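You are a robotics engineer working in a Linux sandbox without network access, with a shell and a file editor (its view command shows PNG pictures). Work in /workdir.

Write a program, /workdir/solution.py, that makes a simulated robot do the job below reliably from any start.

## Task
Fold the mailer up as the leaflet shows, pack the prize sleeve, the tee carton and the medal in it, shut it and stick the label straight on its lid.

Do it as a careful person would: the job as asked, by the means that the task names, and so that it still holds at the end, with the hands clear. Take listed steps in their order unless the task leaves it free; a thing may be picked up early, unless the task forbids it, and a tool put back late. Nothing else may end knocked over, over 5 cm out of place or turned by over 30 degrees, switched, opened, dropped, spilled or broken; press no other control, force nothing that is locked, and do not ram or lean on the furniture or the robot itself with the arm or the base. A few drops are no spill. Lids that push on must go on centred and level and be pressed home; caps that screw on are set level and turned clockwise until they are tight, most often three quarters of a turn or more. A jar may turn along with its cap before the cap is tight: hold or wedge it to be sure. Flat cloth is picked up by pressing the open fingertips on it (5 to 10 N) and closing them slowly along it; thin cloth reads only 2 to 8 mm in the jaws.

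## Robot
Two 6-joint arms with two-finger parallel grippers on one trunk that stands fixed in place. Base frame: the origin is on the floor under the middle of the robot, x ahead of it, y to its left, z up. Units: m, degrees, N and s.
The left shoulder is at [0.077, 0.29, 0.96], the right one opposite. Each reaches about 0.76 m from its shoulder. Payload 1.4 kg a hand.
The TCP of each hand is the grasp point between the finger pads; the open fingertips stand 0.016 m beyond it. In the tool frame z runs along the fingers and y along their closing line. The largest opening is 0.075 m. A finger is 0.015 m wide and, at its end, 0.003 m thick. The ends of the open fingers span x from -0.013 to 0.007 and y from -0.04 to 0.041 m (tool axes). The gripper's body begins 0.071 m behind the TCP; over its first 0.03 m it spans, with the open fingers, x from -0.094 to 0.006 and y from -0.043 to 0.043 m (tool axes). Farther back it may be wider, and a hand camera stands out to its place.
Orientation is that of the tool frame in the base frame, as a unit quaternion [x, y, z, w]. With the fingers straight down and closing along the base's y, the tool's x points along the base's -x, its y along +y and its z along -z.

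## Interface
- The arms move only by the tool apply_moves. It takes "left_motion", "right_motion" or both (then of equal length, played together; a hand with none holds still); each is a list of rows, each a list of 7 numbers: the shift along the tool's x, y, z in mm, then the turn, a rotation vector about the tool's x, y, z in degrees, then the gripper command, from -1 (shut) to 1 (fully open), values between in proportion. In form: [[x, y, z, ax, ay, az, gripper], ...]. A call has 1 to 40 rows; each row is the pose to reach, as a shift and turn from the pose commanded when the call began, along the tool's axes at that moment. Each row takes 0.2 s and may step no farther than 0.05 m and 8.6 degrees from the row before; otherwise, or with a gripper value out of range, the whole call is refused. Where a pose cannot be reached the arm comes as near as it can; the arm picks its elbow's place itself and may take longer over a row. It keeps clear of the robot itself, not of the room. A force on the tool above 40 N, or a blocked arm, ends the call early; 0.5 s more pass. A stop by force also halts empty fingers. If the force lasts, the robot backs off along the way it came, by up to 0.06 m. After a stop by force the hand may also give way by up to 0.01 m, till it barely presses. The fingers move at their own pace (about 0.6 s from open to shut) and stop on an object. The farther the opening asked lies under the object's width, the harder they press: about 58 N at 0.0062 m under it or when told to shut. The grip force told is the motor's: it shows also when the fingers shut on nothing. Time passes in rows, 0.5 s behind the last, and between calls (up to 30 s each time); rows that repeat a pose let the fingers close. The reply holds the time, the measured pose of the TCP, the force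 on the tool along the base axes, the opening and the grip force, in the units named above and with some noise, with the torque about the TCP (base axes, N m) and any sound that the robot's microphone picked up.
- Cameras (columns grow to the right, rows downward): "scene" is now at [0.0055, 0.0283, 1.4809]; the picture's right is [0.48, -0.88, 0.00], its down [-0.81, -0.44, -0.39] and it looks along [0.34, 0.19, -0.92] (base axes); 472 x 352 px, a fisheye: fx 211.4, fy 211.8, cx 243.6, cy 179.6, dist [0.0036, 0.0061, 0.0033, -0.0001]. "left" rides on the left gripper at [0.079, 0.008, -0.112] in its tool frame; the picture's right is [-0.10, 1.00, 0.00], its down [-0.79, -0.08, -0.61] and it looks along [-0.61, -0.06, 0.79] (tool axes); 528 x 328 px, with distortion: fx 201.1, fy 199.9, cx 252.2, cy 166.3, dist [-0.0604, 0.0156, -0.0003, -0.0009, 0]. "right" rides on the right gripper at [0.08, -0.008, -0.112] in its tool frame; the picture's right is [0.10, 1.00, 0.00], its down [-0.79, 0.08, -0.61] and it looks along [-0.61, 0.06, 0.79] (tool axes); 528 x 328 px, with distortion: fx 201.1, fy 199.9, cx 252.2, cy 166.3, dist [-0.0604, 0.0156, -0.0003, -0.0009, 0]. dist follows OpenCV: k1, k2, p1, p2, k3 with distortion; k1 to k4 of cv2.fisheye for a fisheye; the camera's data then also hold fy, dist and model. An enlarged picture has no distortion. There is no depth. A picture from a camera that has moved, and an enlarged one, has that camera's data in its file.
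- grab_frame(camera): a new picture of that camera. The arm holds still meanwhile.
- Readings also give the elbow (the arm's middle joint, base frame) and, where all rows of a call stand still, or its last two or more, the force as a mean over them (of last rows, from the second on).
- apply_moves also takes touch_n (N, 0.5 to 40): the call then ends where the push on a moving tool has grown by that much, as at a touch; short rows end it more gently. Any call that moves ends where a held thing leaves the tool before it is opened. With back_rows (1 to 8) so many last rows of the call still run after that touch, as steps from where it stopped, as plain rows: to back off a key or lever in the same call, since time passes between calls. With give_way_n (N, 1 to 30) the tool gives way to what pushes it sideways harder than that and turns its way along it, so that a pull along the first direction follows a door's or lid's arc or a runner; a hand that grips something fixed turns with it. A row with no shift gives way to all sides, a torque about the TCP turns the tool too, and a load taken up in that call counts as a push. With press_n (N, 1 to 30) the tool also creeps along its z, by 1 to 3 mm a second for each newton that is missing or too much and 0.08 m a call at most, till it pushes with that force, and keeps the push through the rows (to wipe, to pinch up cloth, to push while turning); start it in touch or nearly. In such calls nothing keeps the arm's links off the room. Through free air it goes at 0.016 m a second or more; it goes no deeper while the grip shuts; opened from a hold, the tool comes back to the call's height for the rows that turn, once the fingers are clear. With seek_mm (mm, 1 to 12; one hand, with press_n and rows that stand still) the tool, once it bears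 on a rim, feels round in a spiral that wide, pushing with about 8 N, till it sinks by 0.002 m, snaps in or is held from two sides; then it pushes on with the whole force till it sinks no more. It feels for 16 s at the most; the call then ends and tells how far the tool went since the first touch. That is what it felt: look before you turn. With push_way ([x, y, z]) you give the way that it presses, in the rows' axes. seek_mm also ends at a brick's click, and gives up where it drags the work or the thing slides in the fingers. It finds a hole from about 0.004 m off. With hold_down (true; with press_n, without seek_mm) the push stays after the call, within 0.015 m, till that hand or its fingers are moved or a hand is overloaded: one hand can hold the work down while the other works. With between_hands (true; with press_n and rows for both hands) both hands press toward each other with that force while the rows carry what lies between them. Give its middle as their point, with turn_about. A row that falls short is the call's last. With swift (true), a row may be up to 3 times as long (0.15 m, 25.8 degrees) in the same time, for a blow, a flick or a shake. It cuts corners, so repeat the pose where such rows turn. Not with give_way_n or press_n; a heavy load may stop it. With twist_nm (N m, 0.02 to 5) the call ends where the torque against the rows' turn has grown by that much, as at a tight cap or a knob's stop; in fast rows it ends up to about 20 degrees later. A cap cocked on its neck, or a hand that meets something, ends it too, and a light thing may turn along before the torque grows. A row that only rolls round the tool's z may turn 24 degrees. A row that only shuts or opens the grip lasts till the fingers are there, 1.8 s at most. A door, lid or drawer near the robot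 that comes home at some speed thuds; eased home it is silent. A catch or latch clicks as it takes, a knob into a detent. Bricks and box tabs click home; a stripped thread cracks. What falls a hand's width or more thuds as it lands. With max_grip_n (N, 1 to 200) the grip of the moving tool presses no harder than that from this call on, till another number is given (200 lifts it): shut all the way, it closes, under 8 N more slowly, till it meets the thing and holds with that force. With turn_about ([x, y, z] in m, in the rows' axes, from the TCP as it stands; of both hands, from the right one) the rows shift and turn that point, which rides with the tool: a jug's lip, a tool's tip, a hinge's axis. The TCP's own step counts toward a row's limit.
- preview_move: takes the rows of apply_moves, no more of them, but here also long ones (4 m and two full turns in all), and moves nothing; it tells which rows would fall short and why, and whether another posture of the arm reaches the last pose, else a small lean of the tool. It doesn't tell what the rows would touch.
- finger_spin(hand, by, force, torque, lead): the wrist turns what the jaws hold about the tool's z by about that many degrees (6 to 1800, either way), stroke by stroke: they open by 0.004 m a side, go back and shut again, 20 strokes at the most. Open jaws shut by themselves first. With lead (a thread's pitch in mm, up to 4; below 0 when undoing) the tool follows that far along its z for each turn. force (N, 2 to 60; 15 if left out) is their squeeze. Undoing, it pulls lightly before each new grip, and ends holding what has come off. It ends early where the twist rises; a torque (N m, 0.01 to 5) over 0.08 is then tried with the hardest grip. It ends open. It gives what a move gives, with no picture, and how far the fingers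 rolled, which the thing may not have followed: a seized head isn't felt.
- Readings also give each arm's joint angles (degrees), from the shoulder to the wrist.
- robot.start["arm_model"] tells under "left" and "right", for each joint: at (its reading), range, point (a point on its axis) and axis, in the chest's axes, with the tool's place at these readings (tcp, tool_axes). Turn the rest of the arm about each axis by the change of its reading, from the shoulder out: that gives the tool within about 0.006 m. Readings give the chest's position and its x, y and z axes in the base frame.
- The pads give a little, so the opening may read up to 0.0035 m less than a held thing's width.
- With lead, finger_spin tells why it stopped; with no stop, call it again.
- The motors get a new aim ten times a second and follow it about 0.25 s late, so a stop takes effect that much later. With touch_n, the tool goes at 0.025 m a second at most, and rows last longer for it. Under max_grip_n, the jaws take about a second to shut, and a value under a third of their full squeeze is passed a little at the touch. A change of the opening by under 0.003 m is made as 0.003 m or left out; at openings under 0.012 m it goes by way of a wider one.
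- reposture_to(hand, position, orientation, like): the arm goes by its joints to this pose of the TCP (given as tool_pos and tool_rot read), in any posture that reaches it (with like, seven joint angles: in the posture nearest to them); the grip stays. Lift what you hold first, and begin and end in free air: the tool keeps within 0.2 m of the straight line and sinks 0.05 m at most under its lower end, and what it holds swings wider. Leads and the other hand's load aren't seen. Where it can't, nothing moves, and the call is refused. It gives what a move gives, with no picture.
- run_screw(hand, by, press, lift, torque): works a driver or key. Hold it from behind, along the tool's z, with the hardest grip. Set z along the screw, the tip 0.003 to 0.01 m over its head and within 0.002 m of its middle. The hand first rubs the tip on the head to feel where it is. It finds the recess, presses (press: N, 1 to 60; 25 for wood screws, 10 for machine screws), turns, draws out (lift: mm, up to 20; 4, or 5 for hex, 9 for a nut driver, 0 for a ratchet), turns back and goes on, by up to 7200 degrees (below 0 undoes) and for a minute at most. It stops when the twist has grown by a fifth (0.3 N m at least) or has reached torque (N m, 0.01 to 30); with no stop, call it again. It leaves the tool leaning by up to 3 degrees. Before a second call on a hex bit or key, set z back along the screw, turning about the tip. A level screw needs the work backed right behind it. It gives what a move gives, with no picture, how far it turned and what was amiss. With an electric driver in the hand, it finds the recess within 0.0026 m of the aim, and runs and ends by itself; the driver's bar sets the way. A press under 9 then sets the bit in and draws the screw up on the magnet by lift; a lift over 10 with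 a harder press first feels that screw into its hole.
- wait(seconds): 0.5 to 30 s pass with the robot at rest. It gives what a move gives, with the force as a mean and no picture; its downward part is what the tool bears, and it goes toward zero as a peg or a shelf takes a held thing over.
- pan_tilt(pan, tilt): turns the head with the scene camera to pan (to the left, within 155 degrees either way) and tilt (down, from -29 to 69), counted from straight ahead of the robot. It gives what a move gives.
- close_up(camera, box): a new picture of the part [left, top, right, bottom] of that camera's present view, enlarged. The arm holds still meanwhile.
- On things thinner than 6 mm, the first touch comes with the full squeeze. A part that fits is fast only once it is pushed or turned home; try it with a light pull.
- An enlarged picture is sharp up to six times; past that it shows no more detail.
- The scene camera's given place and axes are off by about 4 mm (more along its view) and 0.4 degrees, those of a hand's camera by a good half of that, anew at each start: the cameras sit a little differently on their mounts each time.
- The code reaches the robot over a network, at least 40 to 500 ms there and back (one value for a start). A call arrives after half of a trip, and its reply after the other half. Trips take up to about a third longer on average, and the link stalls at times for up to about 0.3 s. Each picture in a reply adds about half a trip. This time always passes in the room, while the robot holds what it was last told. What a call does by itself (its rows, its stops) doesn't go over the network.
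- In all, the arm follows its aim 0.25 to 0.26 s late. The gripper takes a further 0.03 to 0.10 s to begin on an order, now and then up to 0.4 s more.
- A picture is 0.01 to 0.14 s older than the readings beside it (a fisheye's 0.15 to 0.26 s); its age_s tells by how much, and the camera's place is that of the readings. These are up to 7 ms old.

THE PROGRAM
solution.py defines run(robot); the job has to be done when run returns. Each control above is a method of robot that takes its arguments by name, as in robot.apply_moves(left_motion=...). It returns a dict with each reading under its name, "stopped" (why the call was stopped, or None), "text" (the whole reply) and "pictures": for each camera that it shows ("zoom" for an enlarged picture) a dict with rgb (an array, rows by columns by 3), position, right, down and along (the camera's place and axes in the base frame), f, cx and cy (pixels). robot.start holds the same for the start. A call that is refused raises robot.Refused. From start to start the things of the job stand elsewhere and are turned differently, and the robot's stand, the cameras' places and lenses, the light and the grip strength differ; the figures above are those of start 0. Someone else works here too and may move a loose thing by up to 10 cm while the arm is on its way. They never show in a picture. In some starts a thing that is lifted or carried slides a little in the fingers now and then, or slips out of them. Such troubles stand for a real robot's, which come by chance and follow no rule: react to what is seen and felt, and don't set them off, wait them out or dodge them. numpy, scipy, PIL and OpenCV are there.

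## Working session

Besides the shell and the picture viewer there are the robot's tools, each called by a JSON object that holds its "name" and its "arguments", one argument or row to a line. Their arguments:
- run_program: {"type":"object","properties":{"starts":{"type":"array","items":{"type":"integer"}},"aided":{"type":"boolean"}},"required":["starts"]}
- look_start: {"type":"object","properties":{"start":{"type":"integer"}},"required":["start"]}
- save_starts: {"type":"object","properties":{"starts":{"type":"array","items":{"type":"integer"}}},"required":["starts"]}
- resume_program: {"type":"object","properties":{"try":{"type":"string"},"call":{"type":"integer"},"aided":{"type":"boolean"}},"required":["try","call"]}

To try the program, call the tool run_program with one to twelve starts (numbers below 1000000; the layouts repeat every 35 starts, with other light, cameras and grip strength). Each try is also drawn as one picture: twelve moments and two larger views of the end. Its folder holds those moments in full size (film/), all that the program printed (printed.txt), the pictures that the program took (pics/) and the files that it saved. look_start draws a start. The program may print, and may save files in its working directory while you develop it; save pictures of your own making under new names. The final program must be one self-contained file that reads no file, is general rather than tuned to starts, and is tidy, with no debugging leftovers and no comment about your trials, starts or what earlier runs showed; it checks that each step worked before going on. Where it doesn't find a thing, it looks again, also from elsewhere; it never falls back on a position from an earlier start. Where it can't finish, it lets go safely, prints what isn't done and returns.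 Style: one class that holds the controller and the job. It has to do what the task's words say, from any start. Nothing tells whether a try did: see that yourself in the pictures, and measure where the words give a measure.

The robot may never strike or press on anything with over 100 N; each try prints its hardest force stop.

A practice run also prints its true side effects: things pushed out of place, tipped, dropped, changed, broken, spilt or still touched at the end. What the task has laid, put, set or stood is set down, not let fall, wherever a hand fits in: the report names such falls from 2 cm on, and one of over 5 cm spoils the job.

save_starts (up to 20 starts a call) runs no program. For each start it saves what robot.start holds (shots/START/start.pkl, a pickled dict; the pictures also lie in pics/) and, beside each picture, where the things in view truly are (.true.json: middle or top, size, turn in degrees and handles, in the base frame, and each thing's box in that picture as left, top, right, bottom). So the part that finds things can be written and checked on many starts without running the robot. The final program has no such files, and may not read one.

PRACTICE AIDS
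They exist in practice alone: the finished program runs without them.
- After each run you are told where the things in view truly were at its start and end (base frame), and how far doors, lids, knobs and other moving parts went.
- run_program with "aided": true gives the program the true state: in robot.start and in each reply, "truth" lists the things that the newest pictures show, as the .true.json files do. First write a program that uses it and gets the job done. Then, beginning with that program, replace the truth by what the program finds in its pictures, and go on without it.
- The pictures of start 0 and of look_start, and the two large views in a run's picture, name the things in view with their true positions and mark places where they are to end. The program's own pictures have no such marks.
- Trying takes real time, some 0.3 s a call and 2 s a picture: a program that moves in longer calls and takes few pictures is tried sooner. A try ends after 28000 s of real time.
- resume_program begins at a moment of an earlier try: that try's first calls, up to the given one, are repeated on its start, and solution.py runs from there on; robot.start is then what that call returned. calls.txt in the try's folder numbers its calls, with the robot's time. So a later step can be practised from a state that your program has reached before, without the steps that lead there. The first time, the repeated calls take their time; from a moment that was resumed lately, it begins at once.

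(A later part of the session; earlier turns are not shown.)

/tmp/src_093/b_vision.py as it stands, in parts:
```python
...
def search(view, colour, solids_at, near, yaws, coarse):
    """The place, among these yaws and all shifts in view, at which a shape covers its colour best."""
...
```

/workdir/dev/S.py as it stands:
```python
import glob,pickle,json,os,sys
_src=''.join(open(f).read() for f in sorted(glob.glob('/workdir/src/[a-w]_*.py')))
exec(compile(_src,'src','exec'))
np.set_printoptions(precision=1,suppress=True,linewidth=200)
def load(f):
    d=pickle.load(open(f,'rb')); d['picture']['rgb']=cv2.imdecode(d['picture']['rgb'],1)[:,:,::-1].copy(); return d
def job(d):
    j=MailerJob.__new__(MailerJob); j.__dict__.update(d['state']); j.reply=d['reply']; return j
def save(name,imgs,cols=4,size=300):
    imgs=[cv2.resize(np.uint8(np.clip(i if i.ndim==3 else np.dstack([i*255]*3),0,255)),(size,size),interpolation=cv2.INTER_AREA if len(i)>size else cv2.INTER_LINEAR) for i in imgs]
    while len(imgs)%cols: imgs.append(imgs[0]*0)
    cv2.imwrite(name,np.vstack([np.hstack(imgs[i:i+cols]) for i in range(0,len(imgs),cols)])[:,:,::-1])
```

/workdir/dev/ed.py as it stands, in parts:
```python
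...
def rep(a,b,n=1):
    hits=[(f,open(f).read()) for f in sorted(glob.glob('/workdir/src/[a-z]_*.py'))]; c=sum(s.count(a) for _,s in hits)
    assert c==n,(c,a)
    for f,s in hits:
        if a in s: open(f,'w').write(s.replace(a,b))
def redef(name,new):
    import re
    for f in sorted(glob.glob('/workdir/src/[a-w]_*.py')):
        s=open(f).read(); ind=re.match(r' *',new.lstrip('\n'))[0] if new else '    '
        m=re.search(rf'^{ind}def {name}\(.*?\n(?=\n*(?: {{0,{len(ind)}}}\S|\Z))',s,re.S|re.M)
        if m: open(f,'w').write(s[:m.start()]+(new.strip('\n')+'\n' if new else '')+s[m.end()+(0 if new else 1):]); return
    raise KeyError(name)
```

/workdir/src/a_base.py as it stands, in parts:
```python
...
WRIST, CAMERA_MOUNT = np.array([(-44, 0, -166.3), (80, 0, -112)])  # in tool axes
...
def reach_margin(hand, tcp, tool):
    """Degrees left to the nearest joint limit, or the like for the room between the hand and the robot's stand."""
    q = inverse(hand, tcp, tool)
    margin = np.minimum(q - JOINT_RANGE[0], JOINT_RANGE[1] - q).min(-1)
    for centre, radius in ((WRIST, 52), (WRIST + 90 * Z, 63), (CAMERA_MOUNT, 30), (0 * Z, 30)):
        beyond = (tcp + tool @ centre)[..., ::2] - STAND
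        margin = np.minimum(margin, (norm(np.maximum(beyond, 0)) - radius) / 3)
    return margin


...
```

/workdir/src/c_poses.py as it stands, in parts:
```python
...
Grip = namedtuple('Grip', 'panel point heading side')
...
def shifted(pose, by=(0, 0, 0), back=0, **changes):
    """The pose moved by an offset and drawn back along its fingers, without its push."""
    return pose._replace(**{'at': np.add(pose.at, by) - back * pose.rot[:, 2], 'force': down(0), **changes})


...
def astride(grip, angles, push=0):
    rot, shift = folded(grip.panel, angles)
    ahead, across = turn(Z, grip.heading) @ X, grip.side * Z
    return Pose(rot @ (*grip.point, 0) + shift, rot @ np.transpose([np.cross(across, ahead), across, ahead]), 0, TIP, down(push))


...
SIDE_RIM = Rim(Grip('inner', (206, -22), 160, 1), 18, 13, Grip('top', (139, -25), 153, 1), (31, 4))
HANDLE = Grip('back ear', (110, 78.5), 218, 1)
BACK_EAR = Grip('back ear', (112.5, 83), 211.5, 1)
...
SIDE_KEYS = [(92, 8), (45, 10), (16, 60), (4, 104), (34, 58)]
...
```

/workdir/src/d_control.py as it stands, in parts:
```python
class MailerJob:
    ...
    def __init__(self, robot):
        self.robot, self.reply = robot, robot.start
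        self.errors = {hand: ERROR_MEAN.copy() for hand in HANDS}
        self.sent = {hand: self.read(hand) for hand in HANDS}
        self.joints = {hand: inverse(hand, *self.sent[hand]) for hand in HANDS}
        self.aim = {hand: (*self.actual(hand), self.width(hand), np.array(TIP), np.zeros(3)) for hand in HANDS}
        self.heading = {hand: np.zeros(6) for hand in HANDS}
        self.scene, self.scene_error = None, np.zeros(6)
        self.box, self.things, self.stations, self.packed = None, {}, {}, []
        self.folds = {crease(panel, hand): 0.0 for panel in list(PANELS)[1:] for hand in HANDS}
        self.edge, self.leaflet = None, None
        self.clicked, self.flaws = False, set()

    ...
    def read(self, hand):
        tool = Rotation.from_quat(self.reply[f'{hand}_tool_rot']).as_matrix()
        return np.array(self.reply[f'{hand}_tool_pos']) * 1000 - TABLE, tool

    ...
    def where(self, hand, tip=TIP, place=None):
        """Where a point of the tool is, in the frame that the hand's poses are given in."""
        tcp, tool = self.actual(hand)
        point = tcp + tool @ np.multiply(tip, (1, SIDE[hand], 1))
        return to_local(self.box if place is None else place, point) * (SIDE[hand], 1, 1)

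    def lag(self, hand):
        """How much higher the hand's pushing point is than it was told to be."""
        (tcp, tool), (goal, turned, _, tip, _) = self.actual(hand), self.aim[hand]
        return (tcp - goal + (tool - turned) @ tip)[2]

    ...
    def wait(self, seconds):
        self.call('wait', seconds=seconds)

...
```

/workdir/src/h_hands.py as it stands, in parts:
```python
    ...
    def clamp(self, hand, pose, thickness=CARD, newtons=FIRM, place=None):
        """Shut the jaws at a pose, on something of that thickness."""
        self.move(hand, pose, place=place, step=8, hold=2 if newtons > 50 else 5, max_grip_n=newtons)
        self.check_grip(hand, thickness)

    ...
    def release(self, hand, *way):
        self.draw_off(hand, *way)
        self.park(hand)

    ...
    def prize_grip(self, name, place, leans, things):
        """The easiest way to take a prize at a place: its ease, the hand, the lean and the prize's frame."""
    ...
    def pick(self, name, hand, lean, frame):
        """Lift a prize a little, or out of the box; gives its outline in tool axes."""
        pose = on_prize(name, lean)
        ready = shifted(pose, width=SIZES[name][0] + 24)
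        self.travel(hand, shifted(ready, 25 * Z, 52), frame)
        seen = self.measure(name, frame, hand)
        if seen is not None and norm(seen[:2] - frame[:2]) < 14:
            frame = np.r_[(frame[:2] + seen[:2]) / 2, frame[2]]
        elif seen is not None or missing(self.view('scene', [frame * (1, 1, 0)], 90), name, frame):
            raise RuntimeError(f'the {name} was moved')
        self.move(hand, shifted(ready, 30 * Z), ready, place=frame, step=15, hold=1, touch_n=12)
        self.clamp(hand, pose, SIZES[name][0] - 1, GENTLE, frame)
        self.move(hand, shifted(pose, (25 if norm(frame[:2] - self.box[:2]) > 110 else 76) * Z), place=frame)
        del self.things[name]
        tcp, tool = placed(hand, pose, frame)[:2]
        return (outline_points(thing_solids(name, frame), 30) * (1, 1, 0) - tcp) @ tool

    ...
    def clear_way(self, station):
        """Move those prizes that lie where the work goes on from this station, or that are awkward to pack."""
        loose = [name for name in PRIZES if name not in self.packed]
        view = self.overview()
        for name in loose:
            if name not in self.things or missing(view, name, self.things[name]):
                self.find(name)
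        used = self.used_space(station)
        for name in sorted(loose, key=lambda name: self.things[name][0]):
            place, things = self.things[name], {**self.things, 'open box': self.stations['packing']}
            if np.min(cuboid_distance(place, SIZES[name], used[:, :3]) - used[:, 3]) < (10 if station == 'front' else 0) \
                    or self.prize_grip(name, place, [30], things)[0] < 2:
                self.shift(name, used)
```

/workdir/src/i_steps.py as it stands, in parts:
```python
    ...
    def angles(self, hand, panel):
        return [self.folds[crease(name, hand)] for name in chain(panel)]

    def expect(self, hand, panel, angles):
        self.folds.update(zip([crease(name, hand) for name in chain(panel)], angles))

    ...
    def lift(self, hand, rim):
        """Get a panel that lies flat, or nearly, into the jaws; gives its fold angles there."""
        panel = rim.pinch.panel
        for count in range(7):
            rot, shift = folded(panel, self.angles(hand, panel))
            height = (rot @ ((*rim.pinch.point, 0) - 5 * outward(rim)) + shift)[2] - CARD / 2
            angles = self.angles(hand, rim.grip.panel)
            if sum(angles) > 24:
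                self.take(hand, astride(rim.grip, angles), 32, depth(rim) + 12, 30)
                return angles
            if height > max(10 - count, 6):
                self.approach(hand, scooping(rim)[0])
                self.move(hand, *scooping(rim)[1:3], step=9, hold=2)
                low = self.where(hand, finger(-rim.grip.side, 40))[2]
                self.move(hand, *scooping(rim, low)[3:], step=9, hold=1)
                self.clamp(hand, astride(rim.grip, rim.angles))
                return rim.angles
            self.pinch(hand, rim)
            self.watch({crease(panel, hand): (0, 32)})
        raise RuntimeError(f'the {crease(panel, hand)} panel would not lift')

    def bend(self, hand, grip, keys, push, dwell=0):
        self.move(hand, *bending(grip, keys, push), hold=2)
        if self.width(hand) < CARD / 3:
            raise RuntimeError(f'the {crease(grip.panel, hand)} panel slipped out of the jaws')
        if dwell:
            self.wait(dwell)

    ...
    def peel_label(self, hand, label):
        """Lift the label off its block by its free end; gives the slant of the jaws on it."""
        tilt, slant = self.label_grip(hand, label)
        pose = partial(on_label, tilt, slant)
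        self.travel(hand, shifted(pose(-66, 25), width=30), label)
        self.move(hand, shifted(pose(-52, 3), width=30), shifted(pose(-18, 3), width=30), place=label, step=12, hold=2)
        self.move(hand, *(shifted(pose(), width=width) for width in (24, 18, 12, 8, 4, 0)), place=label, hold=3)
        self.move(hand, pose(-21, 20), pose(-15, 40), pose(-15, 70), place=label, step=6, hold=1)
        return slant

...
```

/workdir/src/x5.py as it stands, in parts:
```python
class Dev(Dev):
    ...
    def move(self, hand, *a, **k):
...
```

```bash
cd /workdir && cat dev/t_plan.py; cat dev/ed.py; W=220 dev/lg 105_start87 268 330 | cut -c1-220; awk '$1>=284 && $1<=312' runs/105_start87/moves.txt | cut -c1-220
```

```text
import sys,time; sys.path.insert(0,'/workdir/dev')
from S import *
NM={'sleeve':'prize sleeve','tee carton':'tee carton','medal':'medal'}
L=pickle.load(open('/workdir/data/layouts.pkl','rb'))
def mk(s):
    st=pickle.load(open(f'/workdir/shots/{s}/start.pkl','rb')); l=L[s]; T=l['T']
    class R: start=st
    j=MailerJob(R); j.edge=l['edge']; v=View(*l['leaflet'][0]); m=np.uint8(l['leaflet'][1]<=0); n,lab,stt,_=cv2.connectedComponentsWithStats(m); j.leaflet=v,l['leaflet'][1]
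    P=lambda n,d=0:np.array([T[n]['centre'][0]*1000,T[n]['centre'][1]*1000,T[n]['yaw']+d])
    j.box=P('mailer'); j.things={n:P(NM[n],-90) for n in NM}; j.label=P('label'); j.things['block']=np.r_[to_world(j.label,BLOCK_BEHIND_LABEL)[:2],j.label[2]]
    return j
if __name__=='__main__':
  for s in map(int,sys.argv[1:]) if sys.argv[1:] else range(35):
    j=mk(s); t=time.time(); j.plan(); place,folds=j.box,{}; w=[]
    for n,g in j.stations.items(): w.append(j.box_ease(folds,j.way(place,g,folds)).min()); place,folds=g,STATIONS[n][0]
    print(s,int(j.edge),j.things['block'][:2].astype(int),' '.join(f"{n[0]}{n.split()[-1][0]}({p[0]:.0f},{p[1]:.0f},{p[2]:.0f})={j.fitness(n,p)[0]:.0f}" .replace('=9','') for n,p in j.stations.items()),'way',[(i,round(x)) for i,x in enumerate(w) if x<5],f'{time.time()-t:.0f}s',flush=True)
import glob
def rep(a,b,n=1):
    hits=[(f,open(f).read()) for f in sorted(glob.glob('/workdir/src/[a-z]_*.py'))]; c=sum(s.count(a) for _,s in hits)
    assert c==n,(c,a)
    for f,s in hits:
        if a in s: open(f,'w').write(s.replace(a,b))
def redef(name,new):
    import re
    for f in sorted(glob.glob('/workdir/src/[a-w]_*.py')):
        s=open(f).read(); ind=re.match(r' *',new.lstrip('\n'))[0] if new else '    '
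        m=re.search(rf'^{ind}def {name}\(.*?\n(?=\n*(?: {{0,{len(ind)}}}\S|\Z))',s,re.S|re.M)
        if m: open(f,'w').write(s[:m.start()]+(new.strip('\n')+'\n' if new else '')+s[m.end()+(0 if new else 1):]); return
    raise KeyError(name)
271 watch [ 393.1 -100.4 -88.9] m0.94 err [ 1.1 -0.4 -0.9] F=88 B=75 T=4(0) Ri=5(0) Lfe=85 Rfe=84 Lbe=82 Rbe=80 Rw=4(1)
271 == STEP 8 folding the left side wall
276 grip side>take>clamp right 2.6
277 grip side>carry right 2.6
279 watch [ 389.8 -100.4 -89.7] m0.94 err [ 0.8 -0.4 -0.7] F=88 B=75 Ri=5(0) Lfe=87(84) Rfe=84 Lbe=84 Rbe=80 Rw=4(1)
290 watch [ 389.6 -100.3 -89.7] m0.93 err [ 0.6 -0.3 -0.7] F=89 B=75 Li=7 Ri=5(0) Lfe=87(84) Rfe=84 Lbe=84 Rbe=80
295 grip side>crease_side>lift>clamp left 2.6
304 watch [ 392.6 -101.4 -90.9] m0.81 err [ 1.6 -0.4 -0.9] F=88 B=76 Lo=38 Lt=50 Li=10 Ri=5(0) Lfe=84 Rfe=84 Lbe=83 Rbe=80
309 watch [ 392.2 -101.6 -90.8] m0.91 err [ 1.2 -0.6 -0.8] F=88 B=76 Lo=45 Lt=25 Li=-13 Ri=5(0) Lfe=83 Rfe=84 Lbe=83 Rbe=80
309 FAILED folding the left side wall : the mailer was moved
309 == STEP 8 folding the left side wall
314 grip side>take>clamp right 2.6
315 grip side>carry right 2.6
317 watch [ 390.6 -100.2 -90.5] m0.96 err [ 0.6 -0.2 -0.5] F=88 B=75 Lo=45 Lt=25 Li=-12 Ri=5(0) Lfe=84 Rfe=84 Lbe=86(82) Rbe=80
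321 grip side>crease_side>lift>take>clamp left 0.0
326 watch [ 391.8 -102.1 -92.1] m0.92 err [ 0.8 -0.1 -1.1] F=87 B=76 Lo=32 Lt=17 Ri=5(0) Lfe=84 Rfe=84 Lbe=84 Rbe=80
326 FAILED folding the left side wall : the left hand holds 0.0 mm instead of 2.7 mm
326 == STEP 8 folding the left side wall
284 fold_side>crease_side>lift>pinch>move l tip [168.6 -25.6   2.9] lag [-3.4 -0.2  4. ] w 68.8 F [-1.  4. 22.] r tip [ 42.1 -50.4  35.3] lag [-0.2 -1.5 -2. ] w 2.6 F [-1. -2. 15.]
285 fold_side>crease_side>lift>pinch>move l tip [170.  -25.7   6. ] lag [-0.2  1.2  4.8] w 68.4 F [-2.  2. 22.] r tip [ 42.1 -50.4  35.3] lag [-0.2 -1.5 -2. ] w 2.6 F [-1. -1. 12.]
286 fold_side>crease_side>lift>pinch>move l tip [167.9 -25.9  12.9] lag [-0.5  0.2  5.1] w 62.9 F [ 0.  1. 20.] r tip [ 42.  -50.4  35.3] lag [-0.2 -1.4 -1.9] w 2.6 F [-1. -1. 13.]
287 fold_side>crease_side>lift>pinch>move l tip [165.3 -26.9  17.8] lag [-1.5  3.1  2.8] w 56.2 F [-2.  3. 20.] r tip [ 42.  -50.4  35.3] lag [-0.2 -1.4 -1.9] w 2.6 F [-1.  1. 12.]
288 fold_side>crease_side>lift>pinch>move l tip [168.7 -27.5  73.2] lag [-1.9 -2.1 -5.2] w 75.1 F [ 3. -3.  1.] r tip [ 42.  -50.5  35.4] lag [-0.3 -1.4 -1.8] w 2.6 F [-1. -1. 12.]
289 fold_side>crease_side>lift>pinch>park>travel l tip [ 545.4 -163.2  222. ] lag [-1.  -5.8  2. ] w 75.1 F [-0.  0. -0.] r tip [ 42.  -50.4  35.4] lag [-0.2 -1.4 -1.9] w 2.6 F [-1. -2. 14.]
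291 fold_side>crease_side>lift>approach>travel l tip [206.8 -27.7  59. ] lag [-2.6 -1.9 -1.7] w 40.3 F [1. 1. 2.] r tip [ 42.  -50.3  35.4] lag [-0.2 -1.4 -1.9] w 2.6 F [-0.  0. 10.]
293 fold_side>crease_side>lift>move l tip [198.2 -27.7  19.8] lag [-2.8 -0.4  0.5] w 40.3 F [-0.  1.  3.] r tip [ 42.  -50.3  35.4] lag [-0.2 -1.4 -1.9] w 2.6 F [-1.  0. 13.]
294 fold_side>crease_side>lift>move l tip [130.3 -27.8  24.3] lag [-2.7 -1.  -5.4] w 40.3 F [-0.  1.  1.] r tip [ 42.  -50.3  35.4] lag [-0.2 -1.4 -1.9] w 2.6 F [ 0.  0. 13.]
295 fold_side>crease_side>lift>clamp>move l tip [129.2 -27.2  26.6] lag [-2.1 -2.  -3.3] w 2.6 F [-1.  5.  3.] r tip [ 42.3 -50.1  35.4] lag [-0.1 -1.6 -1.9] w 2.6 F [-1. -3. 16.]
296 fold_side>crease_side>bend>move l tip [118.2 -24.9  44. ] lag [ 0.1 -4.6  3.4] w 2.2 F [0. 2. 5.] r tip [ 42.2 -49.6  35.7] lag [ 0.4 -1.5 -1.5] w 2.6 F [-0. -2. 12.]
297 fold_side>crease_side>bend>move l tip [ 88.5 -22.7  54.2] lag [  1.9 -49.7  50.3] w 2.6 F [-8. -0. 27.] r tip [ 42.4 -49.3  35.5] lag [ 0.7 -1.8 -1.7] w 2.6 F [-0. -0. 12.]
298 fold_side>crease_side>bend>wait l tip [ 88.5 -22.4  54.2] lag [  2.2 -49.7  50.3] w 2.6 F [-8. -1. 27.] r tip [ 42.3 -49.3  35.5] lag [ 0.7 -1.7 -1.7] w 2.6 F [-1.  1. 11.]
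299 fold_side>crease_side>bend>move l tip [ 97.4 -20.8  55.3] lag [  3.8 -31.7  23.1] w 2.6 F [-5. -2. 11.] r tip [ 42.1 -49.2  35.4] lag [ 0.8 -1.5 -1.8] w 2.6 F [-1. -1. 12.]
300 fold_side>crease_side>release>draw_off l tip [125.1 -62.2 105.6] lag [-3.  -3.3 -3.1] w 29.6 F [ 2.  0. -1.] r tip [ 42.  -49.3  35.6] lag [ 0.7 -1.4 -1.6] w 2.6 F [-1. -2. 13.]
301 fold_side>crease_side>release>park>travel l tip [ 547.6 -163.5  217.3] lag [-1.5 -3.6 -2.7] w 75.1 F [ 0. -0. -1.] r tip [ 42.  -49.3  35.5] lag [ 0.7 -1.4 -1.7] w 2.6 F [-1. -2. 14.]
302 fold_side>release>draw_off r tip [ 60.2 -49.5 111.9] lag [ 1.5 -0.9 -1.3] w 29.6 F [-1.  0. -2.]
303 fold_side>release>park>travel r tip [ 347.2 -166.2  221.3] lag [0.3 1.8 1.3] w 74.7 F [1. 1. 0.]
305 fold_side>take>approach>travel r tip [ 84.5  15.2 108.8] lag [ 0.9  4.1 -2.9] w 30.3 F [2. 1. 0.]
307 let_go>release>draw_off r tip [ 86.7   0.9 185.5] lag [ 1.2  1.6 -1.1] w 50.3 F [-1. -1. -1.]
308 let_go>release>park>travel r tip [ 350.2 -162.8  221.2] lag [-0.7  0.9  1.2] w 74.7 F [-0.  1. -0.]
311 fold_side>take>approach>travel r tip [ 61.1 -51.7 105.2] lag [-0.5 -1.3 -3. ] w 40.0 F [-0. -1.  0.]
```

```bash
cd /workdir && sed -n '194,214p' src/a_base.py; cat > /tmp/b2.py <<'E'
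import glob,re,numpy as np
def nums(s): return np.array(re.findall(r'-?\d+\.?\d*',s),float)
for d in sorted(glob.glob('runs/09[0-9]_*')+glob.glob('runs/1[0-9][0-9]_*')):
    try: L=open(d+'/moves.txt').read().split('\n')
    except: continue
    for i,l in enumerate(L):
        if 'crease_side>bend>wait' in l:
            def get(l,h):
                m=re.search(h+r' tip \[(.*?)\] lag \[(.*?)\] w (\S+) F \[(.*?)\]',l); return nums(m[1]),nums(m[2]),float(m[3]),nums(m[4])
            h=max('lr',key=lambda h:get(L[i-3],h)[0][0] if h+' tip' in L[i-3] else 0)
            c=get(L[i-3],h); b=get(L[i-2],h); e=get(l,h)
            print(d[5:],h,'clamp r %.1f y %.1f'%(81.5+np.hypot(c[0][0]-81.5,c[0][2]-1.35),c[0][1]),'mid r %.1f'%(81.5+np.hypot(b[0][0]-81.5,b[0][2]-1.35)),'end',e[0],'lagz',e[1][2],'F',e[3], 'w',e[2])
E
python3 /tmp/b2.py | sort -k5 -n
```

```text
def both_halves(half):
    return half + [(-x, y) for x, y in half[::-1] if x]


# name: parent, a point on the crease, outline in the flat blank; those from 'outer' on are there twice
PANELS = {
    'floor': (None, None, both_halves([(83.3, -49), (83.3, 49)])),
    'front': ('floor', -49 * Y, both_halves(FRONT)),
    'back': ('floor', 49 * Y, both_halves(BACK)),
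    'lid': ('back', 106.3 * Y, both_halves(LID)),
    'flap': ('lid', 200.6 * Y, both_halves(FLAP)),
    'outer': ('floor', 83.3 * X, [(83.3, -50.3), (140.3, -50.3), (140.3, 50.3), (83.3, 50.3)]),
    'top': ('outer', 140.3 * X, [(140.3, -46.3), (147.2, -46.3), (147.2, 46.3), (140.3, 46.3)]),
    'inner': ('top', 147.2 * X, [(147.2, -46.3), (201, -43.3), (201, 43.3), (147.2, 46.3)]),
    'front ear': ('front', 80 * X, [(x, -y) for x, y in EAR[::-1]]),
    'back ear': ('back', 80 * X, EAR),
    'wing': ('lid', 72 * X, [(72, 108), (90, 115), (103, 126), (119, 148), (119, 177), (72, 194)]),
}
MIDDLE_PANELS = list(PANELS)[:5]
105_start87 l clamp r 133.0 y -22.8 mid r 135.5 end [ 85.7 -20.1  52.1] lagz 48.2 F [-8. -1. 25.] w 2.6
105_start87 l clamp r 135.5 y -27.2 mid r 137.8 end [ 88.5 -22.4  54.2] lagz 50.3 F [-8. -1. 27.] w 2.6
105_start87 l clamp r 135.8 y -26.1 mid r 137.4 end [ 86.  -21.2  54.4] lagz 50.6 F [-8. -3. 26.] w 2.6
105_start115 l clamp r 138.7 y -24.6 mid r 139.5 end [136.8 -25.8   6.7] lagz 2.7 F [-0.  1.  6.] w 2.3
098_start87 l clamp r 139.2 y -25.6 mid r 140.6 end [137.9 -24.2   6.4] lagz 0.5 F [-1.  2.  8.] w 2.2
105_start116 l clamp r 139.2 y -26.3 mid r 140.1 end [136.5 -25.3   6.6] lagz 2.5 F [-2.  2. 12.] w 2.3
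105_start133 r clamp r 140.1 y -23.3 mid r 140.7 end [137.5 -24.7   8.2] lagz 4.2 F [-2. -1.  8.] w 2.5
105_start103 r clamp r 140.5 y -26.1 mid r 141.8 end [137.8 -26.4   5.1] lagz 1.1 F [-1. -2.  6.] w 2.2
105_start116 r clamp r 140.6 y -25.3 mid r 141.3 end [138.3 -24.3   9.5] lagz 5.5 F [-1. -1.  9.] w 2.5
098_start92 l clamp r 140.8 y -25.5 mid r 141.6 end [137.7 -25.3   5.1] lagz -0.9 F [-1.  1.  9.] w 2.2
105_start105 r clamp r 141.0 y -23.2 mid r 141.7 end [138.2 -23.2   9.9] lagz 5.9 F [-2. -2.  8.] w 2.4
105_start105 l clamp r 141.3 y -23.5 mid r 142.3 end [137.3 -24.6   8.2] lagz 4.1 F [-1.  2.  5.] w 2.2
098_start91 l clamp r 141.4 y -23.8 mid r 141.6 end [138.4 -24.    6.3] lagz 0.4 F [-0.  2.  7.] w 2.2
105_start131 r clamp r 141.4 y -28.4 mid r 142.2 end [140.  -27.5   8.1] lagz 4.1 F [-1. -1.  8.] w 2.2
098_start92 r clamp r 141.5 y -24.2 mid r 142.8 end [137.5 -24.8  10.8] lagz 4.9 F [-1. -1.  7.] w 2.6
098_start70 l clamp r 142.0 y -25.9 mid r 142.4 end [138.1 -25.7   6.1] lagz 0.1 F [-2.  1.  7.] w 2.2
105_start103 l clamp r 142.0 y -24.1 mid r 142.9 end [137.2 -24.    8.5] lagz 4.4 F [-0.  2.  8.] w 2.5
105_start131 l clamp r 142.0 y -22.8 mid r 142.7 end [137.7 -21.2   5.8] lagz 1.7 F [-1.  0.  6.] w 2.2
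105_start108 r clamp r 142.3 y -23.9 mid r 143.4 end [137.3 -23.7   7.2] lagz 3.1 F [-2.  0.  4.] w 2.4
098_start98 l clamp r 142.4 y -23.0 mid r 143.4 end [137.5 -25.1   6.8] lagz 0.9 F [-1.  2.  5.] w 2.3
098_start90 r clamp r 142.6 y -26.7 mid r 144.3 end [137.2 -26.6   8.1] lagz 2.2 F [-1. -2.  4.] w 2.1
098_start70 r clamp r 142.7 y -24.3 mid r 143.3 end [136.4 -23.5   7.5] lagz 1.5 F [-1. -1.  5.] w 2.2
105_start133 l clamp r 142.7 y -24.6 mid r 143.3 end [137.8 -25.8   6.7] lagz 2.7 F [-1. -0.  6.] w 2.3
098_start71 l clamp r 142.9 y -22.1 mid r 144.0 end [139.3 -23.5   6.7] lagz 0.7 F [-2.  0.  4.] w 2.2
098_start87 r clamp r 142.9 y -22.7 mid r 144.4 end [140.5 -23.5   7.1] lagz 1.2 F [ 1. -1.  2.] w 1.9
105_start108 l clamp r 143.1 y -22.8 mid r 143.2 end [137.3 -22.7   6.7] lagz 2.7 F [-2.  0.  6.] w 2.4
105_start115 r clamp r 143.1 y -28.5 mid r 143.3 end [138.2 -28.1   6.3] lagz 2.3 F [-1. -0.  3.] w 2.3
098_start91 r clamp r 143.2 y -26.2 mid r 144.5 end [138.2 -24.7  14.9] lagz 9.0 F [-1. -3.  8.] w 2.4
098_start71 r clamp r 143.7 y -21.2 mid r 145.0 end [137.4 -22.5   7.4] lagz 1.4 F [ 0. -1.  1.] w 2.2
098_start90 l clamp r 145.2 y -21.0 mid r 146.5 end [138.2 -20.7   9.2] lagz 3.2 F [-1.  1.  6.] w 2.1
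098_start98 r clamp r 146.3 y -25.6 mid r 146.7 end [140.1 -27.5  10. ] lagz 4.1 F [-1. -1.  8.] w 2.3
```

```bash
cd /workdir && W=200 dev/lg 105_start116 292 335 | cut -c1-200; awk '$1>=296 && $1<=332' runs/105_start116/moves.txt | grep -E "roll|latch" | cut -c1-220; for s in 103 105 108 115 131 133; do grep -E "roll_side>move|latch_side>clamp" runs/105_start$s/moves.txt | head -5 | sed 's/ r tip.*//' | cut -c1-140; done
```

```text
292 watch [403.2 38.7 -90.3] m0.94 err [0.2 0.7 0.7] F=88 B=77 Lo=22 Lt=54(63) Li=11(2) Lfe=86 Rfe=87 Lbe=82 Rbe=81 Lw=-10
296 grip side>take>clamp right 2.1
298 watch [404.2 39.1 -90.4] m0.94 err [0.2 0.1 0.6] F=89 B=90 T=4(0) Lo=22 Lt=54 Li=10 Lfe=86 Rfe=87 Lbe=82 Rbe=81 Lw=-11
305 grip side>latch_side>clamp left 21.9
310 watch [409.6 36.9 -93.6] m0.85 err [0.6 0.9 0.4] F=87 B=83 T=7 Lo=50 Lt=82(63) Li=22(40) Lfe=86 Rfe=86 Lbe=84 Rbe=79 Lw=-11
310 FAILED folding the left side wall : the left hand holds 21.9 mm instead of 10 mm
310 == STEP 8 folding the left side wall
315 grip side>take>clamp right 2.7
316 grip side>carry right 2.7
318 watch [403.4 43. -89.2] m0.92 err [0.4 2. 0.8] F=88 B=81 Lo=52 Lt=81 Li=22 Lfe=87 Rfe=86 Lbe=84 Rbe=79 Lw=-12
321 watch [403.2 42. -89.4] m0.94 err [0.2 1. 0.6] F=87 B=81 Lo=51 Lt=82(63) Li=22(40) Lfe=87 Rfe=86 Lbe=83 Rbe=79 Lw=-11
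325 grip side>take>clamp right 2.1
327 watch [404.4 43.2 -89.4] m0.87 err [ 1.4 1.2 -0.4] tilt 1 F=88 B=90 Lo=49 Lt=82 Li=23 Lfe=87 Rfe=86 Lbe=84 Rbe=79 Lw=-11
334 grip side>latch_side>clamp left 8.9
335 ! side>latch_side>move heard: click
299 fold_side>roll_side>approach>travel l tip [184.2  -1.3  73.7] lag [ 2.5 -2.2  2.8] w 0.0 F [ 0.  0. -0.] r tip [86.4 18.1 30.1] lag [-2.4 -1.6 -3.3] w 2.1 F [ 1. -0.  9.]
301 fold_side>roll_side>move l tip [99.  -1.7 55.6] lag [2.1 1.7 0.8] w 30.6 F [ 1.  0. -2.] r tip [86.7 18.1 30.1] lag [-2.4 -1.9 -3.3] w 2.1 F [-0.  0. 10.]
302 fold_side>roll_side>move l tip [68.8 -6.9 44.7] lag [-2.7 -2.6  1.1] w 35.3 F [-1.  0.  3.] r tip [86.7 18.  30. ] lag [-2.5 -1.9 -3.4] w 2.1 F [ 0.  0. 10.]
303 fold_side>roll_side>move l tip [70.7 11.9 24.6] lag [15.1  0.4 11.2] w 30.6 F [1. 2. 2.] r tip [90.4 18.4 29.8] lag [-2.2 -5.3 -3.6] w 2.1 F [-2. -1. 11.]
304 fold_side>roll_side>move l tip [75.7  9.6 24.7] lag [10.9 -5.3 10.5] w 23.0 F [ 1. -1.  2.] r tip [90.4 18.3 29.7] lag [-2.3 -5.3 -3.7] w 2.1 F [ 1. -1.  9.]
305 fold_side>latch_side>clamp>move l tip [74.5  8.3 24.4] lag [ 9.6 -5.3 10.1] w 21.9 F [-1.  3.  2.] r tip [90.5 18.3 29.7] lag [-2.3 -5.4 -3.7] w 2.1 F [ 1. -0.  9.]
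328 fold_side>roll_side>approach>travel l tip [179.4  -1.8  87.3] lag [ 2.  -2.9  3.4] w 7.0 F [1. 0. 1.] r tip [88.4 17.7 30.3] lag [-2.6 -1.9 -3.1] w 2.1 F [-0.  1.  8.]
330 fold_side>roll_side>move l tip [97.7 -1.1 57.9] lag [2.6 0.4 3. ] w 30.2 F [ 1. -0. -1.] r tip [88.4 17.5 30.2] lag [-2.8 -1.9 -3.1] w 2.1 F [ 1. -0. 11.]
331 fold_side>roll_side>move l tip [69.6 -9.  39.3] lag [-4.7 -2.1 -4.1] w 34.6 F [ 1. -1. -1.] r tip [88.7 17.3 30.2] lag [-3.  -2.2 -3.1] w 2.1 F [0. 1. 8.]
332 fold_side>roll_side>move l tip [66.6 -3.9 15. ] lag [ 0.1 -3.3  2. ] w 32.5 F [-2.  2.  2.] r tip [88.9 17.4 30. ] lag [-2.9 -2.3 -3.3] w 2.1 F [0. 0. 9.]
299 fold_side>roll_side>move l tip [99.8 -2.5 55.4] lag [1.5 2.3 0.6] w 31.0 F [ 1.  1. -1.]
300 fold_side>roll_side>move l tip [ 67.3 -10.7  42.2] lag [-6.9 -3.3 -1.3] w 34.7 F [1. 1. 3.]
301 fold_side>roll_side>move l tip [65.5 -4.3 15.7] lag [-0.9 -4.2  2.7] w 31.3 F [-0.  0.  1.]
302 fold_side>roll_side>move l tip [74.7 -2.3 16.2] lag [-1.1 -5.9  2.2] w 18.3 F [-1.  1.  1.]
303 fold_side>latch_side>clamp>move l tip [77.4 -2.5 16. ] lag [-0.9 -2.3  2. ] w 9.0 F [ 1. -0. -1.]
328 fold_side>roll_side>move l tip [99.7 -2.9 56.1] lag [0.8 2.6 1.3] w 30.5 F [ 0.  0. -2.]
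329 fold_side>roll_side>move l tip [70.6 -8.1 42.7] lag [-3.7 -1.3 -0.7] w 34.0 F [0. 1. 4.]
330 fold_side>roll_side>move l tip [68.3 -1.2 19.1] lag [ 2.7 -1.4  6. ] w 32.3 F [-1.  1.  1.]
331 fold_side>roll_side>move l tip [75.3  0.1 20.2] lag [ 2.5 -5.1  6.3] w 20.9 F [-1. -1. -1.]
332 fold_side>latch_side>clamp>move l tip [78.8 -0.  20.4] lag [ 2.  -1.   6.3] w 11.0 F [0. 2. 1.]
308 fold_side>roll_side>move l tip [100.9  -1.3  55.5] lag [2.6 3.6 0.6] w 30.4 F [ 0.  1. -0.]
309 fold_side>roll_side>move l tip [ 70.5 -10.4  44.8] lag [-6.  -0.5  1.2] w 34.8 F [ 0. -0.  3.]
310 fold_side>roll_side>move l tip [70.  -2.8 16.5] lag [1.2 0.1 3.5] w 32.4 F [-1.  0.  2.]
311 fold_side>roll_side>move l tip [78.9 -1.3 17.7] lag [ 0.5 -1.8  3.7] w 18.4 F [ 2. -1. -0.]
312 fold_side>latch_side>clamp>move l tip [81.3 -1.5 17.2] lag [0.5 1.5 3.2] w 9.2 F [-0. -0.  2.]
351 fold_side>roll_side>move l tip [97.3 -6.4 52.9] lag [-2.3  0.4 -1.9] w 30.8 F [1. 0. 1.]
352 fold_side>roll_side>move l tip [ 67.3 -14.1  38.5] lag [-9.9 -3.  -4.9] w 35.3 F [1. 1. 2.]
353 fold_side>roll_side>move l tip [65.2 -7.6 15.1] lag [-3.9 -4.2  2.2] w 31.9 F [0. 0. 2.]
354 fold_side>roll_side>move l tip [73.6 -5.  15.2] lag [-3.7 -6.6  1.3] w 19.4 F [-1.  0.  1.]
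355 fold_side>latch_side>clamp>move l tip [77.6 -5.3 15.2] lag [-3.4 -1.9  1.3] w 8.7 F [-0. -0.  1.]
338 fold_side>roll_side>move l tip [102.   -5.3  52.2] lag [-1.8  4.6 -2.5] w 30.8 F [ 1.  1. -1.]
339 fold_side>roll_side>move l tip [68.6 -7.9 46.8] lag [-3.3 -3.   3.2] w 35.2 F [-0.  0.  0.]
340 fold_side>roll_side>move l tip [69.1 -8.1 44.4] lag [-3.5 -2.7  0.9] w 34.8 F [-1.  3.  8.]
341 fold_side>roll_side>move l tip [67.7 -5.7 42.4] lag [-2.   4.8 27.4] w 33.0 F [-0. -1.  2.]
342 fold_side>roll_side>move l tip [ 70.1 -12.3   6.3] lag [-7.9 -0.6 -6.5] w 33.0 F [-1.  1.  1.]
320 fold_side>roll_side>move l tip [104.1  -5.5  49.5] lag [-1.6  6.7 -5.1] w 30.4 F [ 0.  1. -1.]
321 fold_side>roll_side>move l tip [ 72.1 -10.5  45.6] lag [-6.1  0.9  2.1] w 36.0 F [-1.  2.  8.]
322 fold_side>roll_side>move l tip [72.1 -4.  13.8] lag [0.  1.9 0.8] w 30.6 F [-1.  0.  1.]
323 fold_side>roll_side>move l tip [79.9 -2.7 14.2] lag [-0.7 -0.8  0.3] w 17.9 F [-1.  1.  1.]
324 fold_side>latch_side>clamp>move l tip [81.9 -5.6 13.8] lag [-3.3  2.1 -0.2] w 9.2 F [-2.  2.  1.]
```

```bash
cd /workdir && python3 dev/t_plan.py 3 17 33 0 > /tmp/plan_old.txt & cd /workdir && sleep 5 && cat > /tmp/e.py <<'E'
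exec(open('/workdir/dev/ed.py').read())
rep("(CAMERA_MOUNT, 30), (0 * Z, 30)", "(CAMERA_MOUNT, 46), (0 * Z, 30)")
rep("self.prize_grip(name, place, [30], things)[0] < 2:", "self.prize_grip(name, place, [30], things)[0] < 3:")
rep("""        self.move(hand, *(shifted(pose(), width=width) for width in (24, 18, 12, 8, 4, 0)), place=label, hold=3)
""", """        with suppress(RuntimeError):  # the jaws' snap on the thin label can trip the force stop
            self.move(hand, *(shifted(pose(), width=width) for width in (24, 18, 12, 8, 4, 0)), place=label, hold=3)
""")
rep("""            if sum(angles) > 24:
                self.take""", """            if sum(angles) > 24:
                angles[-1] += sum(self.angles(hand, panel)) - sum(angles)
                self.take""")
rep("""HANDLE = Grip(""", """TOP_STRIP = Grip('top', (142.5, -25), 153, 1)
HANDLE = Grip(""")
redef('crease_side', '''
    def regrip(self, hand, pose):
        """Slide the jaws along the card in them until their tips truly reach as far as the pose."""
        aim = shifted(pose, width=13)
        for gain in (0, 1, 1, 0.7, 0.7):
            excess = (self.where(hand) - pose.at) @ pose.rot[:, 2]
            if abs(excess) < 1.4:
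                break
            aim = shifted(aim, back=gain * excess)
            self.move(hand, aim, hold=2)
        self.clamp(hand, shifted(aim, width=0))

    def crease_side(self, hand):
        """Break the creases of a side's outer wall and its narrow top, which is too stiff to follow otherwise."""
        self.bend(hand, SIDE_RIM.grip, [self.lift(hand, SIDE_RIM)] + SIDE_KEYS[:2], 1)
        for back in (0, 3, 6):  # jaws that reach over the crease keep it straight
            self.regrip(hand, shifted(astride(TOP_STRIP, SIDE_KEYS[1]), back=back))
            self.bend(hand, TOP_STRIP, SIDE_KEYS[1:4], 5)
            if self.lag(hand) < 25:
                break
            self.bend(hand, TOP_STRIP, SIDE_KEYS[3:0:-1], 0)
        self.wait(4)
        self.bend(hand, TOP_STRIP, SIDE_KEYS[3:], 0)
        self.expect(hand, 'inner', (29, 52, 11))
        self.release(hand, 30, 75, 10)
''')
E
python3 /tmp/e.py; python3 dev/t_plan.py 3 17 33 0 > /tmp/plan_new.txt; wait; cat /tmp/plan_old.txt /tmp/plan_new.txt
```

```text
3 192 [ 415 -304] ff(420,100,-48) ee(420,100,-48) bb(405,80,-90) le(405,80,-90) re(360,40,-72) ls(405,100,-90) rs(405,100,-90) pp(405,100,-90) lw(405,100,-90) rw(405,40,-78) ll(405,40,-78) way [(2, 0)] 11s
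17 228 [ 523 -140] ff(405,220,-42) ee(405,220,-42) bb(405,80,-90) le(405,80,-90) re(390,-100,-90) ls(390,-100,-90)=8 rs(390,-100,-90)=8 pp(375,0,-90) lw(375,0,-90) rw(375,0,-90) ll(390,20,-90) way [] 10s
33 222 [ 426 -250] ff(420,100,-48) ee(420,100,-48) bb(435,100,-84) le(435,100,-84) re(375,80,-72) ls(420,140,-96) rs(420,140,-96) pp(420,100,-90) lw(420,100,-90) rw(405,40,-78) ll(405,40,-78) way [(2, 0)] 11s
0 270 [ 657 -257] ff(420,100,-48) ee(420,100,-48) bb(435,60,-90) le(435,60,-90) re(435,0,-84) ls(435,0,-84) rs(435,0,-84) pp(435,0,-84) lw(390,0,-90) rw(390,0,-90) ll(390,0,-90) way [] 11s
3 192 [ 415 -304] ff(420,160,-42) ee(420,160,-42) bb(405,80,-90) le(405,80,-90) re(360,40,-72) ls(420,100,-90) rs(420,100,-90) pp(420,100,-90) lw(420,100,-90) rw(405,40,-78) ll(405,40,-78) way [(2, 0)] 10s
17 228 [ 523 -140] ff(420,160,-48)=7 ee(420,160,-48) bb(405,80,-90) le(405,80,-90) re(345,-60,-84) ls(420,120,-90) rs(420,120,-90) pp(420,120,-84) lw(420,120,-84) rw(405,40,-78) ll(405,40,-78) way [] 10s
33 222 [ 426 -250] ff(420,160,-42) ee(420,160,-42) bb(420,140,-84) le(420,140,-84) re(375,80,-72) ls(420,160,-90) rs(420,160,-90) pp(405,80,-84) lw(405,80,-84) rw(405,40,-78) ll(405,40,-78) way [(2, 1)] 11s
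0 270 [ 657 -257] ff(420,160,-42) ee(420,160,-42) bb(435,60,-90) le(435,60,-90) re(435,0,-84) ls(435,0,-84) rs(435,0,-84) pp(435,0,-84) lw(390,0,-90) rw(390,0,-90) ll(390,0,-90) way [] 11s
```

```bash
cd /workdir && cat > /tmp/e.py <<'E'
exec(open('/workdir/dev/ed.py').read())
rep("(CAMERA_MOUNT, 46), (0 * Z, 30)", "(CAMERA_MOUNT, 30), (0 * Z, 30)")
rep("or self.prize_grip(name, place, [30], things)[0] < 3:", "or name in self.awkward or self.prize_grip(name, place, [30], things)[0] < 3:")
rep("""        self.move(hand, shifted(ready, 30 * Z), ready, place=frame, step=15, hold=1, touch_n=12)
""", """        self.awkward.add(name)  # unless the hand gets down to it
        self.move(hand, shifted(ready, 30 * Z), ready, place=frame, step=15, hold=1, touch_n=12)
        self.awkward.remove(name)
""")
rep("self.clicked, self.flaws = False, set()", "self.clicked, self.awkward, self.flaws = False, set(), set()")
E
python3 /tmp/e.py; cat /tmp/a8.py; cat dev/mk; cat src/f_look.py
```

```text
import sys; sys.path.insert(0,'/workdir/dev')
from S import *
for r in sorted(glob.glob('/workdir/runs/09[78]_*')):
  o={}
  for f in sorted(glob.glob(f'{r}/p_*.pkl')):
    d=pickle.load(open(f,'rb')); T=d['truth']
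    if d['state'].get('index',0)in(14,15) and 'mailer' in T:
        b=np.r_[np.array(T['mailer']['centre'][:2])*1000,T['mailer']['yaw']]
        for n in ('prize sleeve','medal','tee carton'):
            if n in T: o[n[:3]]=np.r_[to_local(b,np.array(T[n]['centre'])*1000)[:2],wrap(T[n]['yaw']-b[2],90)].round()
  n=sum('shut_lid>move' in l for l in open(r+'/moves.txt'))
  print(r[-11:],o,n)
#!/usr/bin/env python3
# usage: mk [stop=N] [tries=N] [from=RUN_START:CALL[:STOP[:tag]],...] [x=file]
import sys,glob,os,pickle,zlib,base64
a=dict(x.split('=') for x in sys.argv[1:])
s=''.join(open(f).read() for f in sorted(glob.glob('/workdir/src/[a-w]_*.py')))+open('/workdir/src/z_dev.py').read()
if 'x' in a: s+=open('/workdir/src/'+a['x']).read()
s+=f"def run(robot):\n    j = Dev(robot)\n    j.STOP, j.TRIES = {a.get('stop',99)}, {a.get('tries',99)}\n"
un=lambda f:pickle.loads(zlib.decompress(base64.b64decode(open(f).read())))
for item in a['from'].split(',') if 'from' in a else []:
    r,c,stop,tag=(item.split(':')+['',''])[:4]; c=int(c); d='/workdir/runs/'+(r if os.path.isdir('/workdir/runs/'+r) else r.replace('_','_start'))
    f=[f for f in sorted(glob.glob(d+'/ck_*.b64')) if int(f[-8:-4])<=c][-1]; st=un(f)
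    if int(f[-8:-4])!=c: st.update(pickle.load(open(f'{d}/p_{c:04d}.pkl','rb'))['state'])
    t=[float(l.split()[1]) for l in open(d+'/calls.txt') if l.split()[0]==str(c)][0]
    s+=f"    if abs(robot.start['time_s'] - {t}) < 0.6:\n        j.restore({base64.b64encode(zlib.compress(pickle.dumps(st)))!r}); j.STOP = {stop or 'j.STOP'}; Dev.TAG = {tag!r}\n"
if 'from' in a: s+="    assert j.n or robot.start['time_s'] < 1, robot.start['time_s']\n"
s+="    j.run()\n"
open('/workdir/solution.py','w').write(s); compile(s,'s','exec')
    # ------------------------------------------------------------ finding things

    def overview(self):
        """Top view of the whole table."""
        self.scene = self.call('grab_frame', camera='scene')['pictures']['scene']
        return self.on_table(top_view(self.camera('scene', self.scene), MIDDLE, 640, 3, self.robot_spheres()))

    def find_table(self):
        """Find the table's near edge and map the distance to the leaflet."""
        view = self.overview()
        share = (np.maximum(colour_map(view, 'table'), colour_map(view, 'mailer')) * view.seen).sum(0) / (view.seen.sum(0) + 1)
        ahead = view.corner[0] + np.arange(len(share)) * view.pitch
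        self.edge = ahead[np.argmax(np.convolve(share, [1] * 5 + [-1] * 5, 'same') * (ahead > 100))]
        white = binary_fill_holes(np.pad(colour_map(view, 'leaflet') * view.seen > 0.5, ((0, 0), (0, 1)), 'maximum'))
        white = cv2.morphologyEx(np.uint8(white[:, :-1] & (ahead > self.edge)), cv2.MORPH_OPEN, disc(view, 36))
        if not white.any():
            raise RuntimeError('the leaflet was not found')
        self.leaflet = view, np.maximum(distance_transform_edt(1 - white) * view.pitch - 6, 0)

    def measure(self, name, near, source='scene', swing=90, **lie):
        """The place of a prize or the label near a spot, or None."""
        solids = partial(thing_solids, name, **lie)
        view = self.view(source, outline_points(solids(near)), 50)
        colour = colour_map(view, name)
        place = search(view, colour, solids, near, near[2] + np.arange(-swing, swing, 6), 2)
        place, covariance, matched = fit(view, colour, solids, place, (10, 10, 10), (5, 3, 2))
        shown = np.sum(render(view, solids(place), 1) * (view.seen - 0.4)) > 0
        return place if shown and matched > 0.55 and np.diag(covariance).max() < 2 else None

    def find(self, name):
        """Measure a thing where it was; else look over the whole table, at last with the hands out of the way."""
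        for attempt in range(name not in self.things, 3):
            near = self.things.get(name)
            if attempt:
                self.park(*HANDS[:2 * attempt - 2])
                view = self.overview()
                near = search(view, colour_map(view, name), lambda place: thing_solids(name, place), MIDDLE, range(-180, 0, 20), 2)
            place = self.measure(name, near)
            if place is not None:
                self.things[name] = place
                return place
        raise RuntimeError(f'the {name} was not found')

    def find_block(self):
        """Measure the label and the block that it lies on; the label's free end is its frame's -y."""
        if 'block' in self.things:
            self.things['label'] = np.r_[to_world(self.things['block'], -BLOCK_BEHIND_LABEL)[:2], self.things['block'][2]]
        try:
            label = self.find('label')
        finally:
            self.things.pop('label', None)
        label[2] = wrap(label[2] + 90, 180) - 90
        self.things['block'] = np.r_[to_world(label, BLOCK_BEHIND_LABEL)[:2], label[2]]
        return label

    def watch(self, doubts=None):
        """Measure the mailer's place and folds; doubts give a range for each fold that is not known roughly."""
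        names = list(self.folds)

        def solids(values):
            return mailer_solids(values[:3], dict(self.folds, **dict(zip(names, values[3:]))))

        for attempt in range(3):
            near = self.box
            if attempt or near is None:
                view = self.overview()
                yaws = range(-180, 180, 8) if self.folds['back'] < 45 else self.box[2] + np.arange(-64, 65, 8)
                near = search(view, colour_map(view, 'mailer'), solids, MIDDLE, yaws, 4)
            view = self.view('scene', outline_points(solids(near)), 45)
            colour = colour_map(view, 'mailer')
            near = search(view, colour, solids, near, near[2] + np.arange(-24, 25, 4), 4)
            near = fit(view, colour, solids, near, (20, 20, 10), (10, 5, 3))[0]
            values = [*near, *likely_folds(view, colour, near, self.folds, doubts or {}).values()]
            values, covariance, self.matched = fit(view, colour, solids, values, [5, 5, 3] + [3] * len(names), (5, 3, 2))
            if self.matched > 0.45 and np.diag(covariance)[:3].max() < 2:
                self.box, self.folds = values[:3], dict(zip(names, values[3:]))
                return
        raise RuntimeError('the mailer was not recognised')

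    def watch_lid(self):
        """From above, a lid that stands ajar looks shut; so a hand's camera looks along it from the side."""
        hand = max(HANDS, key=lambda hand: self.ease(hand, [BESIDE_LID], self.box, self.things)[0])
        self.travel(hand, BESIDE_LID)
        camera = self.camera(hand, self.call('grab_frame', camera=hand)['pictures'][hand])
        colour = colour_map(View(np.float32(camera['rgb']), 1, *[None] * 4), 'mailer')
        self.park(hand)
        for angle in range(0, 91, 2):
            rot, shift = folded('lid', (90, angle))
            above = to_world(self.box, [rot @ (x, y, -7) + shift for x in (-20, 0) for y in range(176, 197, 2)])
            self.folds['lid'] = angle
            if np.mean(map_coordinates(colour, project(camera, above).T[::-1], order=1)) > 0.5:
                break
        self.folds['flap'] = 58 if self.folds['lid'] < TUCKED else 90
        self.watch({'flap': (20, 100)})
```

```bash
cd /workdir && sed -i "s#09\[78\]_\*'#'+sys.argv[1]+'_*'#" /tmp/a8.py && cp /tmp/a8.py dev/prz.py && cp /tmp/b2.py dev/crs.py && python3 dev/prz.py 105 && dev/mk tries=7
```

```text
05_start103 {'pri': array([-33.,   2.,  -3.]), 'med': array([24.,  5., -1.]), 'tee': array([25.,  4., -1.])} 3
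05_start105 {'pri': array([-34.,   3.,   0.]), 'med': array([23.,  4., -1.]), 'tee': array([24.,  5., -1.])} 3
05_start108 {} 0
05_start115 {'pri': array([-35.,   2.,   1.]), 'med': array([22., 13., -1.]), 'tee': array([23.,  6., -1.])} 3
05_start116 {'pri': array([-32.,   2.,  -3.]), 'med': array([24.,  2.,  0.]), 'tee': array([27.,  4., -1.])} 3
05_start131 {'pri': array([-37.,   3.,  -1.]), 'med': array([20.,  1.,  0.]), 'tee': array([24.,  8., -6.])} 3
05_start133 {'pri': array([-33.,   2.,   2.]), 'med': array([25.,  4., -1.]), 'tee': array([26.,  2., -1.])} 3
105_start87 {} 0
```

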